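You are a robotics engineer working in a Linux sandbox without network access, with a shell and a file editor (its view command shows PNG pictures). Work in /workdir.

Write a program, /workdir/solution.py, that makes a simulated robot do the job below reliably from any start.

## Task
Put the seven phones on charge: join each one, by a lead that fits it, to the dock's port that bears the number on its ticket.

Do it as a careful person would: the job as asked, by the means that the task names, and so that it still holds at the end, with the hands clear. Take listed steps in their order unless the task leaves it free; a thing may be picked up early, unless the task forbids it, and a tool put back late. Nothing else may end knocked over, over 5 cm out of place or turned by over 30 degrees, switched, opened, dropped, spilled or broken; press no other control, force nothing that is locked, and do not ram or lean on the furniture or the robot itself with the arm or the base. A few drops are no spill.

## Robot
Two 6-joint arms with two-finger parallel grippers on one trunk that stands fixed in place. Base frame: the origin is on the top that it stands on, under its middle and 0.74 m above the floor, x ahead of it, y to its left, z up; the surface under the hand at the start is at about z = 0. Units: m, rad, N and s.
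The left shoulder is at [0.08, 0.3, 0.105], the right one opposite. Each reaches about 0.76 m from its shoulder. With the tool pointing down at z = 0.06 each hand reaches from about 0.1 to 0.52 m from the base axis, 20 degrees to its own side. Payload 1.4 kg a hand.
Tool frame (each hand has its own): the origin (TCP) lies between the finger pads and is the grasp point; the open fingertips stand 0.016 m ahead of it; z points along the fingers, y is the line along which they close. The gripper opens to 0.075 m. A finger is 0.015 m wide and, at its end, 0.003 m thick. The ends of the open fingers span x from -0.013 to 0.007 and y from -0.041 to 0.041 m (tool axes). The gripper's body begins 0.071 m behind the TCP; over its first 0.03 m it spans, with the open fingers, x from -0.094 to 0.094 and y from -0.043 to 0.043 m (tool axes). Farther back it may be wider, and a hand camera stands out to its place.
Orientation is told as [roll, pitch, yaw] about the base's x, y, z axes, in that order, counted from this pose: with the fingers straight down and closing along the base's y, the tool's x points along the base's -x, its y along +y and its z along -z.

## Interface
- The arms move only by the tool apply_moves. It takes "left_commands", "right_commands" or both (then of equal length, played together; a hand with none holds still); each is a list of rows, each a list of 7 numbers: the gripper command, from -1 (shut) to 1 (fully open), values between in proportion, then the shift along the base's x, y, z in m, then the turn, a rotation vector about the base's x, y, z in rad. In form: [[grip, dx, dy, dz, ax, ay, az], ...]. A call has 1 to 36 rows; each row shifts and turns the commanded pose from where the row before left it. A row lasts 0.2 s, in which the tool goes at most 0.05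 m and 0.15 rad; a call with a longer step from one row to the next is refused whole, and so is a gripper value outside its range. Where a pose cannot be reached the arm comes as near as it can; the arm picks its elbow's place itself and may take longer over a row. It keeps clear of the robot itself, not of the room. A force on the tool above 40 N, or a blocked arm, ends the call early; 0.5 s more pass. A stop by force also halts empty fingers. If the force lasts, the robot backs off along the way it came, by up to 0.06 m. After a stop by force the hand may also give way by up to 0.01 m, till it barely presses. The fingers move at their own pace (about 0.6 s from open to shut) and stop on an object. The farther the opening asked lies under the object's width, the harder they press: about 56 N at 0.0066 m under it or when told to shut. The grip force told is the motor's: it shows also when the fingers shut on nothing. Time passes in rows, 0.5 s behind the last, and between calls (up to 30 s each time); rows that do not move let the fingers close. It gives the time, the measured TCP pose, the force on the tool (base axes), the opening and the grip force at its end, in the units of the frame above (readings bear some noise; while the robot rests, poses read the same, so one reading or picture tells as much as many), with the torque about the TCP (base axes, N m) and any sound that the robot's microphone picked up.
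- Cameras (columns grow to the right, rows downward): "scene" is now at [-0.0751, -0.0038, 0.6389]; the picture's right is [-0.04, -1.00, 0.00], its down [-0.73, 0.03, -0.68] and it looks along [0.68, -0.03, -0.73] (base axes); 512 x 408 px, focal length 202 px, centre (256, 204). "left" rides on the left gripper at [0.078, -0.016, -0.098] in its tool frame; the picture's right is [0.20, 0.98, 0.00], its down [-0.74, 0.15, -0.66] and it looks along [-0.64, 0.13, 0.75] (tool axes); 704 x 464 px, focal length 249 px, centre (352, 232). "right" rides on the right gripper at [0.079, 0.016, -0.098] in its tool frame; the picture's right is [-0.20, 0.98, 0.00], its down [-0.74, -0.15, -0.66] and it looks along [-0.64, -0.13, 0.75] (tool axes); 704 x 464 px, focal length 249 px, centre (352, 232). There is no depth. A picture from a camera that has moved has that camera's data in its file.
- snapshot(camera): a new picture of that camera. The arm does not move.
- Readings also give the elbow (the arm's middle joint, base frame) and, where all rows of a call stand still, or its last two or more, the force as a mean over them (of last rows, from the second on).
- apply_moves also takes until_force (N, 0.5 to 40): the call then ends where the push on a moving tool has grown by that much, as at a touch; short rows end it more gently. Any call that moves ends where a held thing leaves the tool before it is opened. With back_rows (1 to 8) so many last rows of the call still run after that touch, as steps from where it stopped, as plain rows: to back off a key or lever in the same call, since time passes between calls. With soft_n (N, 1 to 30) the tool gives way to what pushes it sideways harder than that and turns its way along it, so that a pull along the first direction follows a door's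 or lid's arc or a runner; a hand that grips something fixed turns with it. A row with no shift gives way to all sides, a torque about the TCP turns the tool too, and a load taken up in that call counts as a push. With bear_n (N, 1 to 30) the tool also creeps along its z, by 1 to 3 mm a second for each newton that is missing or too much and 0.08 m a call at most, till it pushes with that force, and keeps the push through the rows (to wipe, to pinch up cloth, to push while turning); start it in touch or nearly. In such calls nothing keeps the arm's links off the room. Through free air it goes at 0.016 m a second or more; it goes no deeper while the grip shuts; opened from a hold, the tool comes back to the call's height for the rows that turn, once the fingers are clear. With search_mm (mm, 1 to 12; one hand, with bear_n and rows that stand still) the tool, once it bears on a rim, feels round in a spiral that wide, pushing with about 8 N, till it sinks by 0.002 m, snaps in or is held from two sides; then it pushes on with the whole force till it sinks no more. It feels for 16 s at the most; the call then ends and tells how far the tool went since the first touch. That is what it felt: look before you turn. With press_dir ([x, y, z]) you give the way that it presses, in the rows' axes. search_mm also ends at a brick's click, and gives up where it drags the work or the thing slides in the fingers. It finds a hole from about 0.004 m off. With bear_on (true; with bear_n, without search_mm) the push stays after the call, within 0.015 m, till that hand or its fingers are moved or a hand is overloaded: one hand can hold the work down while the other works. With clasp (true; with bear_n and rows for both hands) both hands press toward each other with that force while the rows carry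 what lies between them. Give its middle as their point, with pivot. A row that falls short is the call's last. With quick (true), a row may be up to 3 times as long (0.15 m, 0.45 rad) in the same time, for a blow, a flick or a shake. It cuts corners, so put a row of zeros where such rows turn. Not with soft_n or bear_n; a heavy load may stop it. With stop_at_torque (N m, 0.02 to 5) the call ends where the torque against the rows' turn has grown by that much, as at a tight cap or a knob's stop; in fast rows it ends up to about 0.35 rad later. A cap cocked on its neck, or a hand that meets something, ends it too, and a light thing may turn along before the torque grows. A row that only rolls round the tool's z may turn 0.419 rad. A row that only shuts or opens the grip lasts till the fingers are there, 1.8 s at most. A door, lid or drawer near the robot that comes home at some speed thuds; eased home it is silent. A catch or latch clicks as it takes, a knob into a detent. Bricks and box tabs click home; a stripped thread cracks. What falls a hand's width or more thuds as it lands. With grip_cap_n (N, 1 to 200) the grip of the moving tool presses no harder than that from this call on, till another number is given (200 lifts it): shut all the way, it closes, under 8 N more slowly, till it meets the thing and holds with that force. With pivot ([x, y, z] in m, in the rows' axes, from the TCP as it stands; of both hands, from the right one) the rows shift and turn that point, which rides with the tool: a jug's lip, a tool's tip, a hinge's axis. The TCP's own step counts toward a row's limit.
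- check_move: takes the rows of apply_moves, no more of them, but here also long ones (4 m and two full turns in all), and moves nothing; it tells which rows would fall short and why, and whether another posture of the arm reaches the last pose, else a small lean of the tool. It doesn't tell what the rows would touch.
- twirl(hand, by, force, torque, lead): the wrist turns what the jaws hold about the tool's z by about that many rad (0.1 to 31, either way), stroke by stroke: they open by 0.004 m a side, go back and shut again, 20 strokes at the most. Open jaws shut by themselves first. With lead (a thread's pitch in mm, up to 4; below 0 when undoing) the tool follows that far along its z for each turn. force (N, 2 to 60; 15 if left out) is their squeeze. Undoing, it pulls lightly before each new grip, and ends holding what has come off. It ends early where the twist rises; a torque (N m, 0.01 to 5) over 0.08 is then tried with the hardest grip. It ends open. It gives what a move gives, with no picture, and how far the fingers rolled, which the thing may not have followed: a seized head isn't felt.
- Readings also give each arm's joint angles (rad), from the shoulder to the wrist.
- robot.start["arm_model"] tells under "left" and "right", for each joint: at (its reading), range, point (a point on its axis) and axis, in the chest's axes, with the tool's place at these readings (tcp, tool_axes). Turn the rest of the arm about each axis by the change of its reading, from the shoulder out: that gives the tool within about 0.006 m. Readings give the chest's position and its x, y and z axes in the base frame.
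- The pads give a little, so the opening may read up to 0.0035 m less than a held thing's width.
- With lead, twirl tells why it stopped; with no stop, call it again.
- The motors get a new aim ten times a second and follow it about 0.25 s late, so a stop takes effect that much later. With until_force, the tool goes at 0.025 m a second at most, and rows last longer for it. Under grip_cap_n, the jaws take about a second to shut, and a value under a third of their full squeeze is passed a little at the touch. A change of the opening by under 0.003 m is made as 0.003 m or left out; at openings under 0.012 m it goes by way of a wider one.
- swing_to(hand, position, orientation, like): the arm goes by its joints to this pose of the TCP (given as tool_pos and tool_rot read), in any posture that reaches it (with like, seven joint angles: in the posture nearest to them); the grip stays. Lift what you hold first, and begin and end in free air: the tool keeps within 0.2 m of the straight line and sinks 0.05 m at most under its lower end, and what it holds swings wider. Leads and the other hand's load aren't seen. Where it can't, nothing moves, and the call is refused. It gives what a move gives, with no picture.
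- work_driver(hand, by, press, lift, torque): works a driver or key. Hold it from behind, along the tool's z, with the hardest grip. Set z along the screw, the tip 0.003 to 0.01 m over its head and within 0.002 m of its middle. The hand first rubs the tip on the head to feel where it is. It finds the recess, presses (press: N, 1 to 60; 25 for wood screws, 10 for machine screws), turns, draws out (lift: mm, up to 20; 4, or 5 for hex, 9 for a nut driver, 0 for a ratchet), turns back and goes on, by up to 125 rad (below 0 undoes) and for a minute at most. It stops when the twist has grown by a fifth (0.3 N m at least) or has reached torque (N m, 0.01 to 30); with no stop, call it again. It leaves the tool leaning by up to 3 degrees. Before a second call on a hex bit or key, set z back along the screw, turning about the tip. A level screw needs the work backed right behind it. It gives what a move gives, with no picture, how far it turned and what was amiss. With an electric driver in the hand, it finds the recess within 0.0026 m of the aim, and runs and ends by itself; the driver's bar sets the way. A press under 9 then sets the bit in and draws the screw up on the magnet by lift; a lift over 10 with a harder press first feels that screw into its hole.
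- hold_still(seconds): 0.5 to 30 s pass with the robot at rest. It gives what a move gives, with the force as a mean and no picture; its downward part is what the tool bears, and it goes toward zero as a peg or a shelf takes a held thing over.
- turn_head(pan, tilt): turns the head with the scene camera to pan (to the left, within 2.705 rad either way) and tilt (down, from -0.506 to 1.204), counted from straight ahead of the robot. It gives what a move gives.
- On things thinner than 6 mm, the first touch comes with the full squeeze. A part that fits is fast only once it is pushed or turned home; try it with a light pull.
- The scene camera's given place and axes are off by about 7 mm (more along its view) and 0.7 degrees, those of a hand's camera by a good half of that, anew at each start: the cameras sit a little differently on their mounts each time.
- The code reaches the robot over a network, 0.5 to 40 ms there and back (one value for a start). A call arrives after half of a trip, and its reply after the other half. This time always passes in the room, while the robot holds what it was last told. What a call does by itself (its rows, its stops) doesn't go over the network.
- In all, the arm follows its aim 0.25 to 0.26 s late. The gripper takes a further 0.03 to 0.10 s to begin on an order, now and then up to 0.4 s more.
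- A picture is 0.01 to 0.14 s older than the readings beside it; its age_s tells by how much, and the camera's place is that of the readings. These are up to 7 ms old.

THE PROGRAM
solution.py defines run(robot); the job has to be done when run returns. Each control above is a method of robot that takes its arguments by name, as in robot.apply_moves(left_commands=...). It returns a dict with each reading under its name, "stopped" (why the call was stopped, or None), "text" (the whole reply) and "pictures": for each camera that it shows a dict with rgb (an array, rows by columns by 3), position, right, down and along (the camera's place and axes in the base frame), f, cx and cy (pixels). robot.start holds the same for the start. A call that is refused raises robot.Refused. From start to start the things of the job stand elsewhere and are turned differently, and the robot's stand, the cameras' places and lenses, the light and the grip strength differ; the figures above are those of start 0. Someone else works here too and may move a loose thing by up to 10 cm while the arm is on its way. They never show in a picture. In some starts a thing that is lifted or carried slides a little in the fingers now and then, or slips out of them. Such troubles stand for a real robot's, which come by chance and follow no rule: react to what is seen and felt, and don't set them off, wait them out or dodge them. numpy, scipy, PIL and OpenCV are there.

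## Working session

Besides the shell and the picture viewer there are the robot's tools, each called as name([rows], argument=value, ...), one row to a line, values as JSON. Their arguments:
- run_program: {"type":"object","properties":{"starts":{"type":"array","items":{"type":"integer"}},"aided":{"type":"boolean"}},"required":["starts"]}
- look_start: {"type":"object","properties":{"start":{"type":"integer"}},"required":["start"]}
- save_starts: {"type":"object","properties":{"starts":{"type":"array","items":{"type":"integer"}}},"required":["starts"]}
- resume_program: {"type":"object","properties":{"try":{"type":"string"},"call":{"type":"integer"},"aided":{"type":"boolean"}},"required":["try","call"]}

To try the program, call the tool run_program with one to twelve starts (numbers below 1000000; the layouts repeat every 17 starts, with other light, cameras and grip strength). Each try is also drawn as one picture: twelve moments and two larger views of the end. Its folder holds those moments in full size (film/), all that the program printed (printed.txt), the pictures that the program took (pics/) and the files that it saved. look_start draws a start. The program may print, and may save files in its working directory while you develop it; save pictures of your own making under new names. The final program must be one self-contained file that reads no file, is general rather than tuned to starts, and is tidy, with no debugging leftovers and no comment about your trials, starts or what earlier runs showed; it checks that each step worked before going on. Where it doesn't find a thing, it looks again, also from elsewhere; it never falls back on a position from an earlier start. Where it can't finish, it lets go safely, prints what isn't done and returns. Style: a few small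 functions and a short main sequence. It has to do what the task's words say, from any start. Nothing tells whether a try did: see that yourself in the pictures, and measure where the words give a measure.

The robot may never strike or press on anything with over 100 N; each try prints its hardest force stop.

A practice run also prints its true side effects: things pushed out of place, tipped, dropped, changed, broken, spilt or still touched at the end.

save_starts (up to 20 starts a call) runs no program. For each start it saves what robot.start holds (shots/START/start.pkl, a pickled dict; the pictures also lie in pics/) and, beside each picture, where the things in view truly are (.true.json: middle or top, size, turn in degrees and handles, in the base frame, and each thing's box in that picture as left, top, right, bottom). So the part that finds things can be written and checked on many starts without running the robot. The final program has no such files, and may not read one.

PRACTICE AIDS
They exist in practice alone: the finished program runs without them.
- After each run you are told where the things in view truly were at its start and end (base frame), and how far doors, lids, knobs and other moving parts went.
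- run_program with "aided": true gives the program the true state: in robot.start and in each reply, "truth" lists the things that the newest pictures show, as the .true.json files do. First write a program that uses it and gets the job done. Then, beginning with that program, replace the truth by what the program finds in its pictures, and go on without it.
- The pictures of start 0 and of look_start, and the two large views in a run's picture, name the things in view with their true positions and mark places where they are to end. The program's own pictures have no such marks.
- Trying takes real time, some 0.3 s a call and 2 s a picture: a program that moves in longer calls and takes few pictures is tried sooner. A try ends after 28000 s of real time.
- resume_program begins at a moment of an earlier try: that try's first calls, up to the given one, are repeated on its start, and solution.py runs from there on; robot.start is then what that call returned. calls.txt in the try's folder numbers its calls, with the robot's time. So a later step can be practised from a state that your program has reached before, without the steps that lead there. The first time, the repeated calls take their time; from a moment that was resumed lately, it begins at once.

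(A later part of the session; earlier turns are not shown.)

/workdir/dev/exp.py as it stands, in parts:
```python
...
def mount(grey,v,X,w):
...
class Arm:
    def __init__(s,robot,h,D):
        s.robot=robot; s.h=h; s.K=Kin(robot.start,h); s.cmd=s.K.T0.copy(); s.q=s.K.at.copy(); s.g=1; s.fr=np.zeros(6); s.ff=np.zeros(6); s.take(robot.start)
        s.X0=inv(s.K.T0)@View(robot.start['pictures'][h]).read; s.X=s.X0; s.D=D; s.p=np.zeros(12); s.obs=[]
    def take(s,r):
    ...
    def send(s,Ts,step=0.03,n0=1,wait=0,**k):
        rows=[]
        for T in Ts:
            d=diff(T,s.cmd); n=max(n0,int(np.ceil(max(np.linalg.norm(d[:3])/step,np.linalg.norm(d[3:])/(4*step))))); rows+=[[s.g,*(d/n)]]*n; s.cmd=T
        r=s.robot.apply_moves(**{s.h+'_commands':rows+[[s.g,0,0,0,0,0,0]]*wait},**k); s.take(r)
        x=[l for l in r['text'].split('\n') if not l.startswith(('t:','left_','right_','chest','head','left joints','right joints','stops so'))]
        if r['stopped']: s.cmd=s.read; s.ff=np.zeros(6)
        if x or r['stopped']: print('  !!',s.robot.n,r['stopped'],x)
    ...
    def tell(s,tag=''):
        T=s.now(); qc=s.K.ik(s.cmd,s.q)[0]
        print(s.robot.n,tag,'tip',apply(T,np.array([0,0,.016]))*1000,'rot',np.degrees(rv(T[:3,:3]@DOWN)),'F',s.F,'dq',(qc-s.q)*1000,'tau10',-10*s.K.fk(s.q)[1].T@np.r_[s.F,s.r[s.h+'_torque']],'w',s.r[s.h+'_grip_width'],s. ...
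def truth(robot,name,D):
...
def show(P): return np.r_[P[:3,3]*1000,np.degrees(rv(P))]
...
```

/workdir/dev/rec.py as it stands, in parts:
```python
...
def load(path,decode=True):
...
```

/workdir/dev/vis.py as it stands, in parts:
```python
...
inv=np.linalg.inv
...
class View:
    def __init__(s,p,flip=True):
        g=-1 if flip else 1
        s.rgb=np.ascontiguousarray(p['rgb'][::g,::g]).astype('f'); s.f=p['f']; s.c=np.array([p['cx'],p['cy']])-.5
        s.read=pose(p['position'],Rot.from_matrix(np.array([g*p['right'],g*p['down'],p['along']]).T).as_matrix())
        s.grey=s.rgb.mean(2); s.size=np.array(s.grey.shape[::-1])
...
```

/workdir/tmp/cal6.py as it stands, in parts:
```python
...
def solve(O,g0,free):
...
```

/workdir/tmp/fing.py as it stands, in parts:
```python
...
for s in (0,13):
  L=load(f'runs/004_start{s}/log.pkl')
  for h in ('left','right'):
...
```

View /workdir/tmp/a.png

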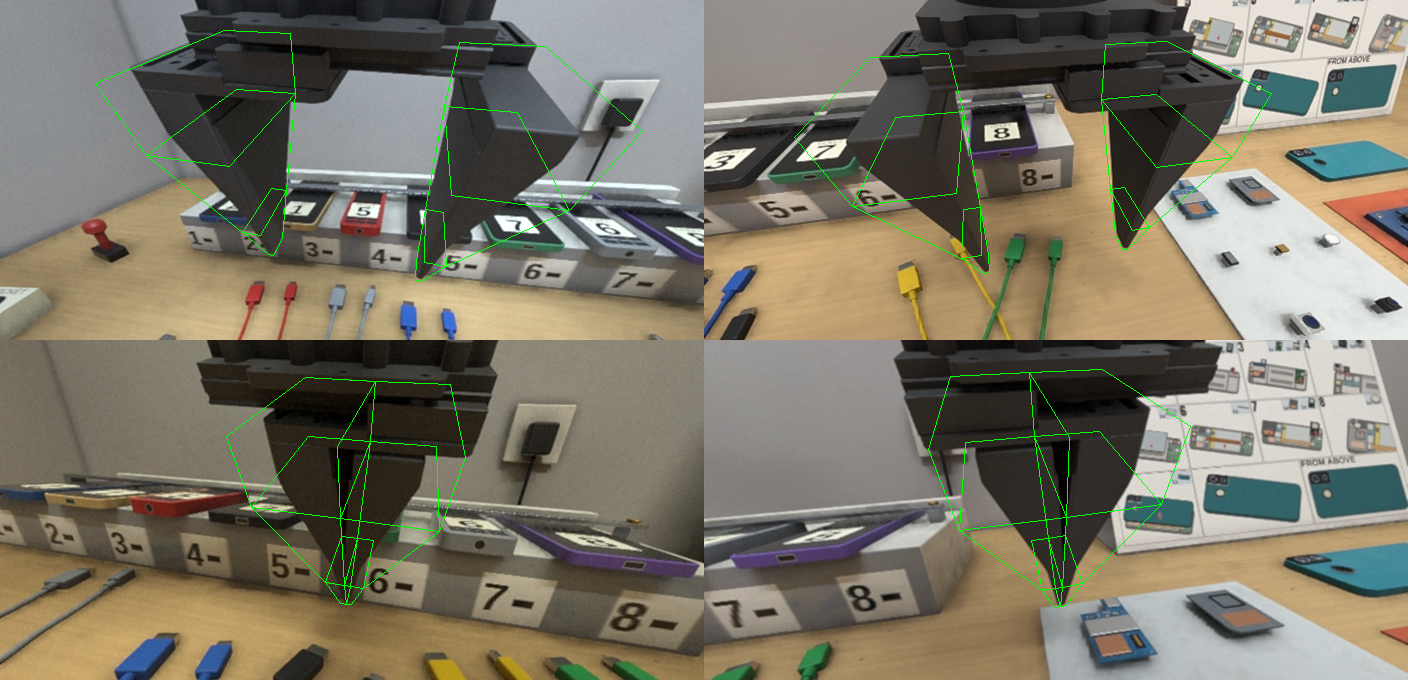

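```bash
cd /workdir && cat > p1.py <<'E'
"""Put seven phones on charge: join each, by a lead that fits, to the port named on its ticket.

Places are in the dock's frame: x into the dock from its face, y to the left, z up from the table.
The dock is the landmark by which every hand picture tells where the hand truly is.
A plug's frame lies in the middle of its body's front, with x along the pin.
"""
import itertools
from collections import namedtuple

import cv2
import numpy as np
from numpy.linalg import inv, norm, solve
from scipy.optimize import linear_sum_assignment
from scipy.spatial.transform import Rotation

MM = 0.001
PITCH = 0.088
PORT_Y = (3.5 - np.arange(8)) * PITCH
PHONE_Y = (3 - np.arange(7)) * PITCH
OVERHANG = 0.013

Kind = namedtuple("Kind", "length width height pin socket_z ticket_z")
KINDS = {
    "wide": Kind(0.026, 0.016, 0.008, 0.009, 0.0217, None),
    "slim": Kind(0.022, 0.012, 0.007, 0.006, 0.0644, 0.0686),
    "round": Kind(0.022, 0.009, 0.009, 0.010, 0.0664, 0.0726),
}
# Log ratios of red and blue to green, and log brightness, both counted from the table's.
TINTS = {"table": (0, 0), "plain": (-0.18, 0.33), "red": (0.75, 0.25), "blue": (-0.62, 0.85),
         "yellow": (0, -0.7), "green": (-0.75, 0)}
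SHADES = {"white": 0.4, "grey": 0.0, "black": -0.95}

DOWN = np.diag([-1.0, 1.0, -1.0, 1.0])
# A finger's corners in the tool's frame, with y counted from its pad.
FINGER = MM * np.array([(x, y, z) for z, xs, thick in ((16, (-8, 4), 2.5), (-34, (-54, 7), 20), (-64, (-63, 7), 20))
                        for x in xs for y in (0, thick)])
SEEN_TIP = MM * np.array([3, 1.6, 14.5])


# ---------------------------------------------------------------- geometry

def pose(position=(0, 0, 0), turn=(0, 0, 0)):
    T = np.eye(4)
    T[:3, :3] = Rotation.from_rotvec(turn).as_matrix()
    T[:3, 3] = position
    return T


def shift(x=0.0, y=0.0, z=0.0):
    return pose((x, y, z))


def turn_of(T):
    return Rotation.from_matrix(T[:3, :3]).as_rotvec()


def heading(T):
    return np.arctan2(T[1, 0], T[0, 0])


def place(T, points):
    return np.asarray(points) @ T[:3, :3].T + T[:3, 3]


def gap(goal, T):
    """The shift and turn that take T to the goal."""
    return np.r_[goal[:3, 3] - T[:3, 3], turn_of(goal[:3, :3] @ T[:3, :3].T)]


def nudge(T, step):
    return pose(T[:3, 3] + step[:3], step[3:]) @ shift(*-T[:3, 3]) @ T


def grid(*axes):
    return np.stack(np.meshgrid(*axes, indexing="ij"), -1).squeeze()


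def fingers(opening):
    return [(FINGER + (0, opening / 2, 0)) * (1, side, 1) for side in (1, -1)]


def corners(x0, x1, width, height):
    return grid((x0, x1), (-width / 2, width / 2), (-height / 2, height / 2)).reshape(-1, 3)


# ---------------------------------------------------------------- pictures

def blur(image, sigma):
    return cv2.GaussianBlur(np.float32(image), (0, 0), sigma)


def sample(image, pixels):
    flat = np.float32(pixels).reshape(-1, 2)
    rows = np.pad(flat, ((0, -len(flat) % 1024), (0, 0))).reshape(-1, 1024, 2)
    values = cv2.remap(image, rows, None, cv2.INTER_CUBIC, borderMode=cv2.BORDER_REPLICATE)
    return values.reshape(-1, *image.shape[2:])[:len(flat)].reshape(pixels.shape[:-1] + image.shape[2:])


def hull_mask(shape, pixels):
    outline = cv2.convexHull(np.int32(np.rint(pixels * 16)))
    return cv2.fillConvexPoly(np.zeros(shape, np.uint8), outline, 1, shift=4)


class View:
    """A picture; those of the hand cameras, which hang upside down, are turned upright."""

    def __init__(self, picture, way=-1):
        self.rgb = np.ascontiguousarray(picture["rgb"][::way, ::way], np.float32)
        self.grey = self.rgb.mean(2)
        self.hidden = np.zeros(self.grey.shape, np.uint8)
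        self.focal, self.centre = picture["f"], np.array([picture["cx"], picture["cy"]]) - 0.5
        axes = np.column_stack([way * picture["right"], way * picture["down"], picture["along"]])
        self.camera = pose(picture["position"], turn_of(axes))

    def project(self, points):
        return points[..., :2] / np.maximum(points[..., 2:], 0.01) * self.focal + self.centre

    def pixels(self, points):
        return self.project(place(inv(self.camera), points))

    def shows(self, pixels):
        inside = ((pixels > 3) & (pixels < np.array(self.grey.shape[::-1]) - 4)).all(-1)
        return inside & (sample(self.hidden, pixels) == 0)

    def normals(self, edges):
        """Where edge points lie in the picture, and the way across each to its bright side."""
        at = self.pixels(edges[:, :3])
        along, bright = (self.pixels(edges[:, :3] + 1e-4 * edges[:, i:i + 3]) - at for i in (3, 6))
        across = along[:, ::-1] * (-1, 1) / (norm(along, axis=1, keepdims=True) + 1e-12)
        return at, across * np.sign((across * bright).sum(1, keepdims=True))


# ---------------------------------------------------------------- the dock

def edge_line(start, end, count, bright):
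    """Rows of a point, the way along the edge and the way to its bright side."""
    points = np.linspace(start, end, count + 2)[1:-1]
    return np.hstack([points, np.tile(np.r_[(end - start) / norm(end - start), bright / norm(bright)], (count, 1))])


def edge_frame(middle, half_a, half_b, count, bright_inside):
    middle, a, b = np.array([middle, half_a, half_b])
    return np.vstack([edge_line(middle + out - along, middle + out + along, count, -out if bright_inside else out)
                      for out, along in ((a, b), (-a, b), (b, a), (-b, a))])


def socket_pose(kind, y):
    return shift(0 if kind == "wide" else -OVERHANG, y, KINDS[kind].socket_z)


def socket_edges(kind, y):
    middle = socket_pose(kind, y)[:3, 3]
    if kind == "round":
        out = np.array([(0, np.cos(a), np.sin(a)) for a in np.arange(14) * np.pi / 7])
        return np.hstack([middle + 0.00285 * out, np.cross(out, (1, 0, 0)), out])
    half_y, half_z = (0.0068, 0.0029) if kind == "wide" else (0.0045, 0.0015)
    return edge_frame(middle, (0, half_y, 0), (0, 0, half_z), 4, False)


class Dock:
    """The edges of the dock's number plates, ports, phone sockets and tickets."""

    def __init__(self):
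        self.kinds = ["slim"] * len(PHONE_Y)
        self.filled = set()

    def edges(self):
        parts = [edge_frame((0, y + 0.0078, 0.0234), (0, 0.0243, 0), (0, 0, 0.0199), 9, True) for y in PORT_Y]
        parts += [edge_frame((0.0275, y, KINDS[kind].ticket_z), (0.0185, 0, 0), (0, 0.0185, 0), 7, True)
                  for kind, y in zip(self.kinds, PHONE_Y)]
        sockets = [("wide", y) for y in PORT_Y] + list(zip(self.kinds, PHONE_Y))
        return np.vstack(parts + [socket_edges(kind, y) for kind, y in sockets if y not in self.filled])


def best_camera(view, edges, trials):
    """Of the trial camera poses, the one that lays the edges best on the picture's."""
    slope = np.dstack(np.gradient(blur(np.log(view.grey + 15), 2.0))[::-1])
    slope = slope * (view.hidden == 0)[..., None] / (norm(slope, axis=2, keepdims=True) + 0.02)
    across = view.normals(edges)[1]
    scores = []
    for part in np.array_split(inv(trials), len(trials) // 500 + 1):
        at = view.project(edges[:, :3] @ part[:, :3, :3].transpose(0, 2, 1) + part[:, None, :3, 3])
        scores.append(((sample(slope, at) * across).sum(2) * view.shows(at)).sum(1))
    return trials[np.concatenate(scores).argmax()]


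def find_edges(image, at, across, reach):
    """How far across each point the nearest rise in brightness lies, and how far to trust it."""
    steps = np.arange(-reach - 1, reach + 1.01, 0.5)
    profile = sample(image, at[:, None] + steps[:, None] * across[:, None])
    rise = profile[:, 2:] - profile[:, :-2]
    peak = 1 + (rise[:, 1:-1] * np.exp(-0.3 * (steps[2:-2] / reach) ** 2)).argmax(1)
    row = np.arange(len(peak))
    before, top, after = (rise[row, peak + i] for i in (-1, 0, 1))
    between = np.clip((before - after) / np.minimum(2 * (before - 2 * top + after), -1e-6), -1, 1)
    return steps[peak + 1] + 0.5 * between, np.clip(top / (profile[row, peak + 1] + 15) / 0.05 - 0.3, 0, 1)


def fit_camera(view, edges, doubt):
    """Refine the view's camera pose on the edges; gives its covariance and the count of edges that agree."""
    image, guess = blur(view.grey, 0.7), view.camera
    prior = np.diag(np.repeat(doubt, 3) ** -2.0)
    for reach in (8, 6, 4, 3, 2, 1.5, 1.5):
        seen = edges[view.shows(view.pixels(edges[:, :3]))]
        if len(seen) < 20:
            return inv(prior), 0
        at, across = view.normals(seen)
        offset, trust = find_edges(image, at, across, reach)
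        moved = [view.project(place(inv(nudge(view.camera, step)), seen[:, :3])) for step in 1e-5 * np.eye(6)]
        slope = ((moved - at) * across).sum(2).T / 1e-5
        step = np.zeros(6)
        for _ in range(6):
            weight = trust / (1 + ((offset - slope @ step) / (0.3 * reach)) ** 2) ** 2 / (0.5 * reach) ** 2
            information = slope.T * weight @ slope + prior
            step = solve(information, slope.T @ (weight * offset) - prior @ gap(view.camera, guess))
        view.camera = nudge(view.camera, step)
    return inv(information), np.sum((abs(offset - slope @ step) < 0.7) & (trust > 0.3))


def find_dock(view, edges):
    """The dock's rough pose in the base frame, from the scene camera."""
    camera = view.camera
    spots = grid(np.arange(0.36, 0.56, 0.006), np.arange(-0.24, 0.24, 0.008), np.arange(-0.15, 0.16, 0.025))
    view.camera = shift(-0.46) @ camera
    trials = inv([pose((x, y, 0), (0, 0, yaw)) for x, y, yaw in spots.reshape(-1, 3)]) @ camera
    return camera @ inv(best_camera(view, edges[::3], trials))


def first_fix(view, edges):
    """Place a camera whose guess may be many degrees off. The ports repeat, so the guess settles which is which."""
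    guess = view.camera
    angles = np.arange(-0.156, 0.16, 0.012)
    turns = grid(angles, angles, angles[1::2]).reshape(-1, 3)
    view.camera = best_camera(view, edges[::2], guess @ np.array([pose(turn=turn) for turn in turns]))
    for _ in range(3):
        fit_camera(view, edges, (0.03, 0.1))
        view.camera = shift(y=PITCH * np.round((guess - view.camera)[1, 3] / PITCH)) @ view.camera


def patches(views, points):
    """The grey values at the points in each view that shows them all, the nearest view first."""
    views = sorted(views, key=lambda view: norm(view.camera[:3, 3] - points[0, 0]))
    return [sample(view.grey, view.pixels(points)) for view in views if view.shows(view.pixels(points)).all()]


def likeness(a, b):
    return np.corrcoef(a.ravel(), b.ravel())[0, 1]


def glyph(patch):
    """The digit in a patch, cut out and brought to a standard size."""
    dark, light = np.percentile(patch, (3, 80))
    ink = np.clip((light - patch) / (light - dark), 0, 1)
    boxes = cv2.connectedComponentsWithStats(np.uint8(ink > 0.45))[2][1:]
    left, top, width, height, _ = boxes[boxes[:, 4].argmax()]
    return blur(cv2.resize(ink[top:top + height, left:left + width], (24, 32)), 1.0)


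def read_tickets(views, kinds):
    """For each phone the y of the port whose number looks like the one on its ticket."""
    tickets = [grid(np.arange(0.041, 0.011, -0.0004), y + np.arange(0.014, -0.014, -0.0004), KINDS[kind].ticket_z)
               for kind, y in zip(kinds, PHONE_Y)]
    plates = [grid(0, y + np.arange(0.0305, 0.008, -0.0004), np.arange(0.040, 0.006, -0.0004)).swapaxes(0, 1)
              for y in PORT_Y]
    seen = [patches(views, points)[:3] for points in tickets + plates]
    if not all(seen):
        return None
    digits = [np.mean([glyph(patch) for patch in some], 0) for some in seen]
    scores = np.array([[likeness(a, b) for b in digits[len(tickets):]] for a in digits[:len(tickets)]])
    phones, ports = linear_sum_assignment(-scores)
    DEBUG.update(scores=scores, digits=digits, seen=seen)  # dev
    return PORT_Y[ports] if scores[phones, ports].min() > 0.6 else None


def read_socket(views, y):
    """Whether the phone at y has a slim or a round socket: a dark hole in a light rim."""
    dy, dz = grid(np.arange(-7, 7.1, 0.25), np.arange(-3.5, 3.6, 0.25)).transpose(2, 0, 1)
    outside = {"slim": np.maximum(abs(dy) - 4.5, abs(dz) - 1.5), "round": np.hypot(dy, dz) - 2.85}
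    scores = {}
    for kind, beyond in outside.items():
        hole, rim = beyond < -0.3, (beyond > 0.1) & (beyond < 1.2)
        template = np.float32(rim / rim.sum() - hole / hole.sum())
        around = place(socket_pose(kind, y), MM * grid(0, np.arange(-8.5, 8.6, 0.25), np.arange(-5, 5.1, 0.25)))
        scores[kind] = sum(cv2.matchTemplate(np.log(patch + 30), template, cv2.TM_CCORR).max()
                           for patch in patches(views, around)[:3])
    DEBUG.setdefault("sock", []).append(scores)  # dev
    return max(scores, key=scores.get) if all(scores.values()) else None


# ---------------------------------------------------------------- plugs

Sighting = namedtuple("Sighting", "colour kind pose score crowd")


class TableMap:
    """A view redrawn as from above, a pixel to the millimetre, with each pixel's share in each tint."""

    def __init__(self, view):
        self.eye = view.camera[:3, 3]
        self.origin = np.array([-0.36, self.eye[1] - 0.32, 0.004])
        points = self.origin + MM * grid(np.arange(430), np.arange(640), 0)
        at = view.pixels(points)
        self.known = view.shows(at) & (points[..., 0] < 0) & (norm(points - self.eye, axis=2) < 4.5 * self.eye[2])
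        logs = np.log(np.maximum(sample(view.rgb, at), 0) + 8)
        tint, self.shade = blur(logs[..., ::2] - logs[..., 1:2], 0.6), logs.mean(2)
        tint -= np.median(tint[self.known], axis=0)
        near = {name: np.exp(-norm(tint - np.float32(middle), axis=2) / 0.06) for name, middle in TINTS.items()}
        self.share = {name: value / sum(near.values()) * self.known for name, value in near.items()}

    def outline(self, points, corner, size):
        """Where a convex body covers the map, in the square window at that corner."""
        rays = points - self.eye
        flat = self.eye + rays * (self.origin[2] - self.eye[2]) / rays[:, 2:]
        return hull_mask((size, size), ((flat - self.origin)[:, :2] / MM - corner)[:, ::-1]) > 0

    def stencil(self, kind, plug, corner, size):
        """The plug's body, and weights that add up to 1 on a plug with its cable and nothing else of its tint."""
        length, width, height, pin = KINDS[kind][:4]
        body, tail, nose, around = (self.outline(place(plug, corners(*box)), corner, size) for box in (
            (-length + MM, -MM, width - 1.6 * MM, height - MM), (-length - 0.016, -length, 0.003, 0.002),
            (0, pin, width - 0.003, 0.005), (-length - 0.005, 0.004, width + 0.007, height)))
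        collar = cv2.dilate(np.uint8(tail), np.ones((3, 3))) > 0
        parts = ((body, 0.45), (tail & ~body, 0.15), (around & ~(body | collar | nose), -0.4))
        return body, np.float32(sum(weight * part / max(part.sum(), 1) for part, weight in parts))

    def match(self, tint, kind, spot):
        """The best pose for a plug of this tint and kind whose body lies about at that pixel."""
        evidence = window((2 * self.share[tint] - 1) * self.known, spot, 56)

        def attempt(yaw):
            plug = pose(self.origin + MM * np.r_[spot, 0], (0, 0, yaw)) @ shift(KINDS[kind].length / 2)
            scores = cv2.matchTemplate(evidence, self.stencil(kind, plug, spot - 44, 89)[1], cv2.TM_CCORR)
            best = np.exp((scores - scores.max()) / 0.01)
            offset = (np.indices(scores.shape) * best).sum((1, 2)) / best.sum() - 12
            return scores.max(), yaw, shift(*offset * MM) @ plug

        rough = max(map(attempt, np.arange(24) * np.pi / 12))[1]
        score, _, plug = max(map(attempt, rough + np.arange(-3, 4) * 0.045))
        return score, plug

    def colour_of(self, tint, kind, plug):
        if tint != "plain":
            return tint
        length, width, height = KINDS[kind][:3]
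        spot = np.int32((place(plug, (-length / 2, 0, 0)) - self.origin)[:2] / MM)
        top = place(plug @ shift(z=height / 2), corners(-length + 0.003, -0.003, width - 0.005, 0))
        beside = place(plug, corners(-length, 0, width + 0.016, 0))
        shade = window(self.shade, spot, 44)
        table = window(self.share["table"], spot, 44) * self.outline(beside, spot - 44, 89) + 1e-9
        own = np.median(shade[self.outline(top, spot - 44, 89)]) - np.average(shade, weights=table)
        DEBUG["own"] = own  # dev
        return min(SHADES, key=lambda name: abs(SHADES[name] - own))

    def sightings(self):
        """For each thick spot of a lead's tint, how it would do as each kind of plug."""
        for tint in list(TINTS)[1:]:
            depth = blur(cv2.distanceTransform(np.uint8(blur(self.share[tint], 1) > 0.5), cv2.DIST_L2, 5), 1.5)
            peaks = (depth == cv2.dilate(depth, np.ones((15, 15)))) & (depth > 3) & (depth < 16)
            for spot in np.argwhere(peaks):
                fits = {kind: self.match(tint, kind, spot) for kind in KINDS}
                kind = max(fits, key=lambda name: fits[name][0])
                score, plug = fits[kind]
                if score > 0.4:
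                    DEBUG["fits"] = fits  # dev
                    yield Sighting(self.colour_of(tint, kind, plug), kind, plug, score, 0)


def window(image, spot, radius):
    return cv2.getRectSubPix(np.float32(image), (2 * radius + 1,) * 2, (float(spot[1]), float(spot[0])))


DEBUG = {}  # dev
E
cat > tmp/t1.py <<'E'
import sys,time; sys.path.insert(0,'dev'); sys.path.insert(0,'.')
import exp, kin; from rec import load
from p1 import *
import pickle
np.set_printoptions(precision=2)
out={}
for s in (0,9,12,13):
    L=load(f'runs/004_start{s}/log.pkl'); dock=Dock(); t=time.time()
    sc=[r['pictures']['scene'] for n,k,r in L[1:] if 'scene' in r['pictures']][0]; D=find_dock(View(sc,1),dock.edges()); print(s,exp.show(D),time.time()-t)
    V=[]
    for h in ('left','right'):
        K=kin.Kin(L[0][2],h); X0=inv(K.T0)@View(L[0][2]['pictures'][h]).camera; vs=[]
        for n,k,r in L[1:]:
            if n=='apply_moves': w=r[h+'_grip_width']
            if h in r['pictures']: vs.append((View(r['pictures'][h]),w,r))
        X=exp.mount(np.max([v[0].grey for v in vs[:3]],0),exp.View(vs[0][2]['pictures'][h]),X0,0.075)
        for v,w,r in vs[:6]:
            for f in fingers(w): v.hidden|=cv2.dilate(hull_mask(v.grey.shape,v.project(place(inv(X),f))),np.ones((5,5)))
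            v.camera=g=inv(D)@v.camera; t=time.time(); first_fix(v,dock.edges()); cov,n=fit_camera(v,dock.edges(),(.01,.03)); print('  ',h,v.camera[:3,3]*1000,gap(v.camera,g)*1000,n,round(time.time()-t,1)); v.truth=r['truth']; V.append(v)
    out[s]=V
pickle.dump(out,open('tmp/t1.pkl','wb'))
E
python3 tmp/t1.py
```

```text
0 [456.   0.   0.  -0.   0.  -0.] 0.8157033920288086
   left [-252.74  243.23  218.27] [ 9.06  8.53 -1.33 51.45 57.56 -2.42] 301 0.5
   left [-250.15   49.09  216.15] [11.15 12.29 -7.55 81.22 15.26 -4.7 ] 392 0.4
   left [-227.95  285.84  198.76] [  7.55   3.34   0.66  46.    57.86 -10.44] 171 0.5
   left [-182.23  324.73  114.65] [ 6.37  1.43 -0.05 32.13 72.98  9.11] 158 0.4
   left [-183.29  223.87  112.28] [ 7.91  7.67 -2.62 52.51 57.14  4.83] 193 0.4
   left [-180.72   95.56  110.92] [ 9.58 11.66 -5.78 73.55 33.72  1.16] 322 0.4
   right [-267.1  -221.49  224.18] [-6.7  11.51  2.28  9.2   1.42  1.36] 407 0.5
   right [-241.48 -269.43  200.63] [-6.78 10.57  1.23  9.36 -5.04  3.8 ] 260 0.5
   right [-265.85  -24.01  220.49] [-6.55 11.99  0.99 11.4   8.05  2.42] 541 0.4
   right [-198.16   43.42  114.69] [-6.76 11.02 -0.31  8.85  9.86  2.89] 466 0.5
   right [-198.58  -59.42  114.53] [-8.18 11.58  0.33  9.02  6.13  7.55] 383 0.4
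   right [-197.   -189.94  117.33] [-7.7  10.86  0.43  7.7  -0.09  7.99] 280 0.4
9 [ 450. -120.   -0.   -0.    0.   -0.] 0.719022274017334
   left [-265.46  340.87  219.11] [-10.06 -13.73   0.51  -3.57  -4.85   0.11] 270 0.4
   left [-264.14  140.69  219.12] [ -8.64 -13.41  -0.28  -1.19   7.66  -0.71] 420 0.4
   left [-238.4   384.21  199.1 ] [ -9.9  -17.09   0.7    1.98  -8.34   4.85] 125 0.4
   left [-189.96  431.37  112.43] [ -7.66 -11.43  -1.47  -4.16  -9.2  -13.48] 130 0.4
   left [-192.1   321.5   114.34] [ -9.   -12.    -0.56  -3.63  -3.03  -2.32] 194 0.5
   left [-193.61  192.58  115.55] [ -8.91 -12.12  -1.05  -1.93   3.16  -2.96] 245 0.4
   right [-258.17 -130.85  221.1 ] [ -1.67 -16.15   1.6  -40.   106.61  43.13] 317 0.4
   right [-227.89 -175.51  204.41] [  1.11 -11.11   7.51  -2.92 103.98  47.86] 220 0.4
   right [-250.08   59.34  216.32] [   4.72  -26.86   -3.38 -105.89   73.08   45.52] 493 0.4
   right [-181.76  145.77  110.85] [   3.74   -9.23   -5.65 -123.16   76.96   21.77] 139 0.5
   right [-182.9    47.26  109.29] [   0.3     0.96   -3.11 -104.88   97.99   16.91] 116 0.5
   right [-186.86 -103.08  110.54] [ -3.16 -18.18  -2.66 -55.53 105.98  40.84] 309 0.4
12 [456.   0.  -0.   0.   0.  -0.] 0.8429453372955322
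   left [-268.83  243.87  221.45] [-6.83  9.37  1.65 -3.58  6.11 24.66] 349 0.5
   left [-267.77   43.08  218.41] [-6.97  8.48 -1.89  5.63 -5.35 22.97] 471 0.4
   left [-244.29  291.54  200.9 ] [-9.09  7.84  3.1   5.42 -0.26 27.24] 171 0.5
   left [-199.58  329.23  115.07] [-10.98   6.33   1.47  -7.78   8.7   29.77] 167 0.6
   left [-199.45  223.56  114.63] [-8.75  9.96  0.33 -6.81  6.34 21.97] 217 0.4
   left [-198.49   95.83  111.05] [-8.39 10.93 -1.65 -0.06  0.12 20.8 ] 380 0.5
   right [-263.97 -227.33  224.43] [ -3.97   8.17   5.53 -44.52  35.7   63.64] 376 0.5
   right [-236.71 -275.98  203.15] [ -1.81   8.12   6.55 -15.12  32.96  75.34] 276 0.5
   right [-263.73  -30.01  219.96] [ -1.83   5.49   0.86 -62.28  15.46  67.86] 547 0.5
   right [-189.69   39.41  114.61] [ -1.89   3.71  -0.79 -73.16  19.24  61.77] 455 0.5
   right [-192.19  -69.55  113.45] [ -3.69   5.15   1.15 -67.94  26.1   64.32] 379 0.5
   right [-191.98 -197.57  117.25] [ -4.18   6.23   3.35 -55.51  35.42  62.53] 270 0.5
13 [456.  96.   0.   0.  -0.  -0.] 0.8977389335632324
   left [-256.49  139.56  217.28] [ 4.01  2.46 -0.72 24.57 33.92 40.63] 403 0.5
   left [-254.19  -54.26  214.36] [ 5.31  5.14 -3.24 37.48  4.57 36.14] 492 0.5
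   left [-232.75  187.66  198.08] [ 3.25 -0.74 -0.52 32.93 32.25 29.87] 295 0.5
   left [-184.8   225.09  113.65] [ 2.5  -2.51 -0.75  4.42 47.81 42.43] 220 0.5
   left [-188.54  119.78  112.41] [ 2.76  1.68 -1.49 17.69 33.97 42.19] 284 0.5
   left [-187.4    -9.98  109.52] [ 3.7   3.82 -2.88 28.86 15.2  39.28] 408 0.5
   right [-255.06 -327.59  218.01] [  4.44   2.41  -2.19 -14.95  21.67  47.62] 286 0.5
   right [-235.19 -374.11  195.33] [-0.39  4.99 -3.07 -1.63  9.18 45.44] 99 0.5
   right [-254.43 -132.86  218.15] [  6.97   1.54  -4.55 -33.45  20.39  48.51] 368 0.5
   right [-183.4   -64.49  107.12] [  6.7   -0.79  -6.28 -42.67  20.97  45.87] 339 0.5
   right [-185.63 -170.5   106.65] [  4.47   0.6   -4.85 -36.36  20.37  50.78] 265 0.5
   right [-184.17 -298.92  109.15] [  3.83   1.28  -3.15 -25.38  21.91  48.61] 172 0.5
```

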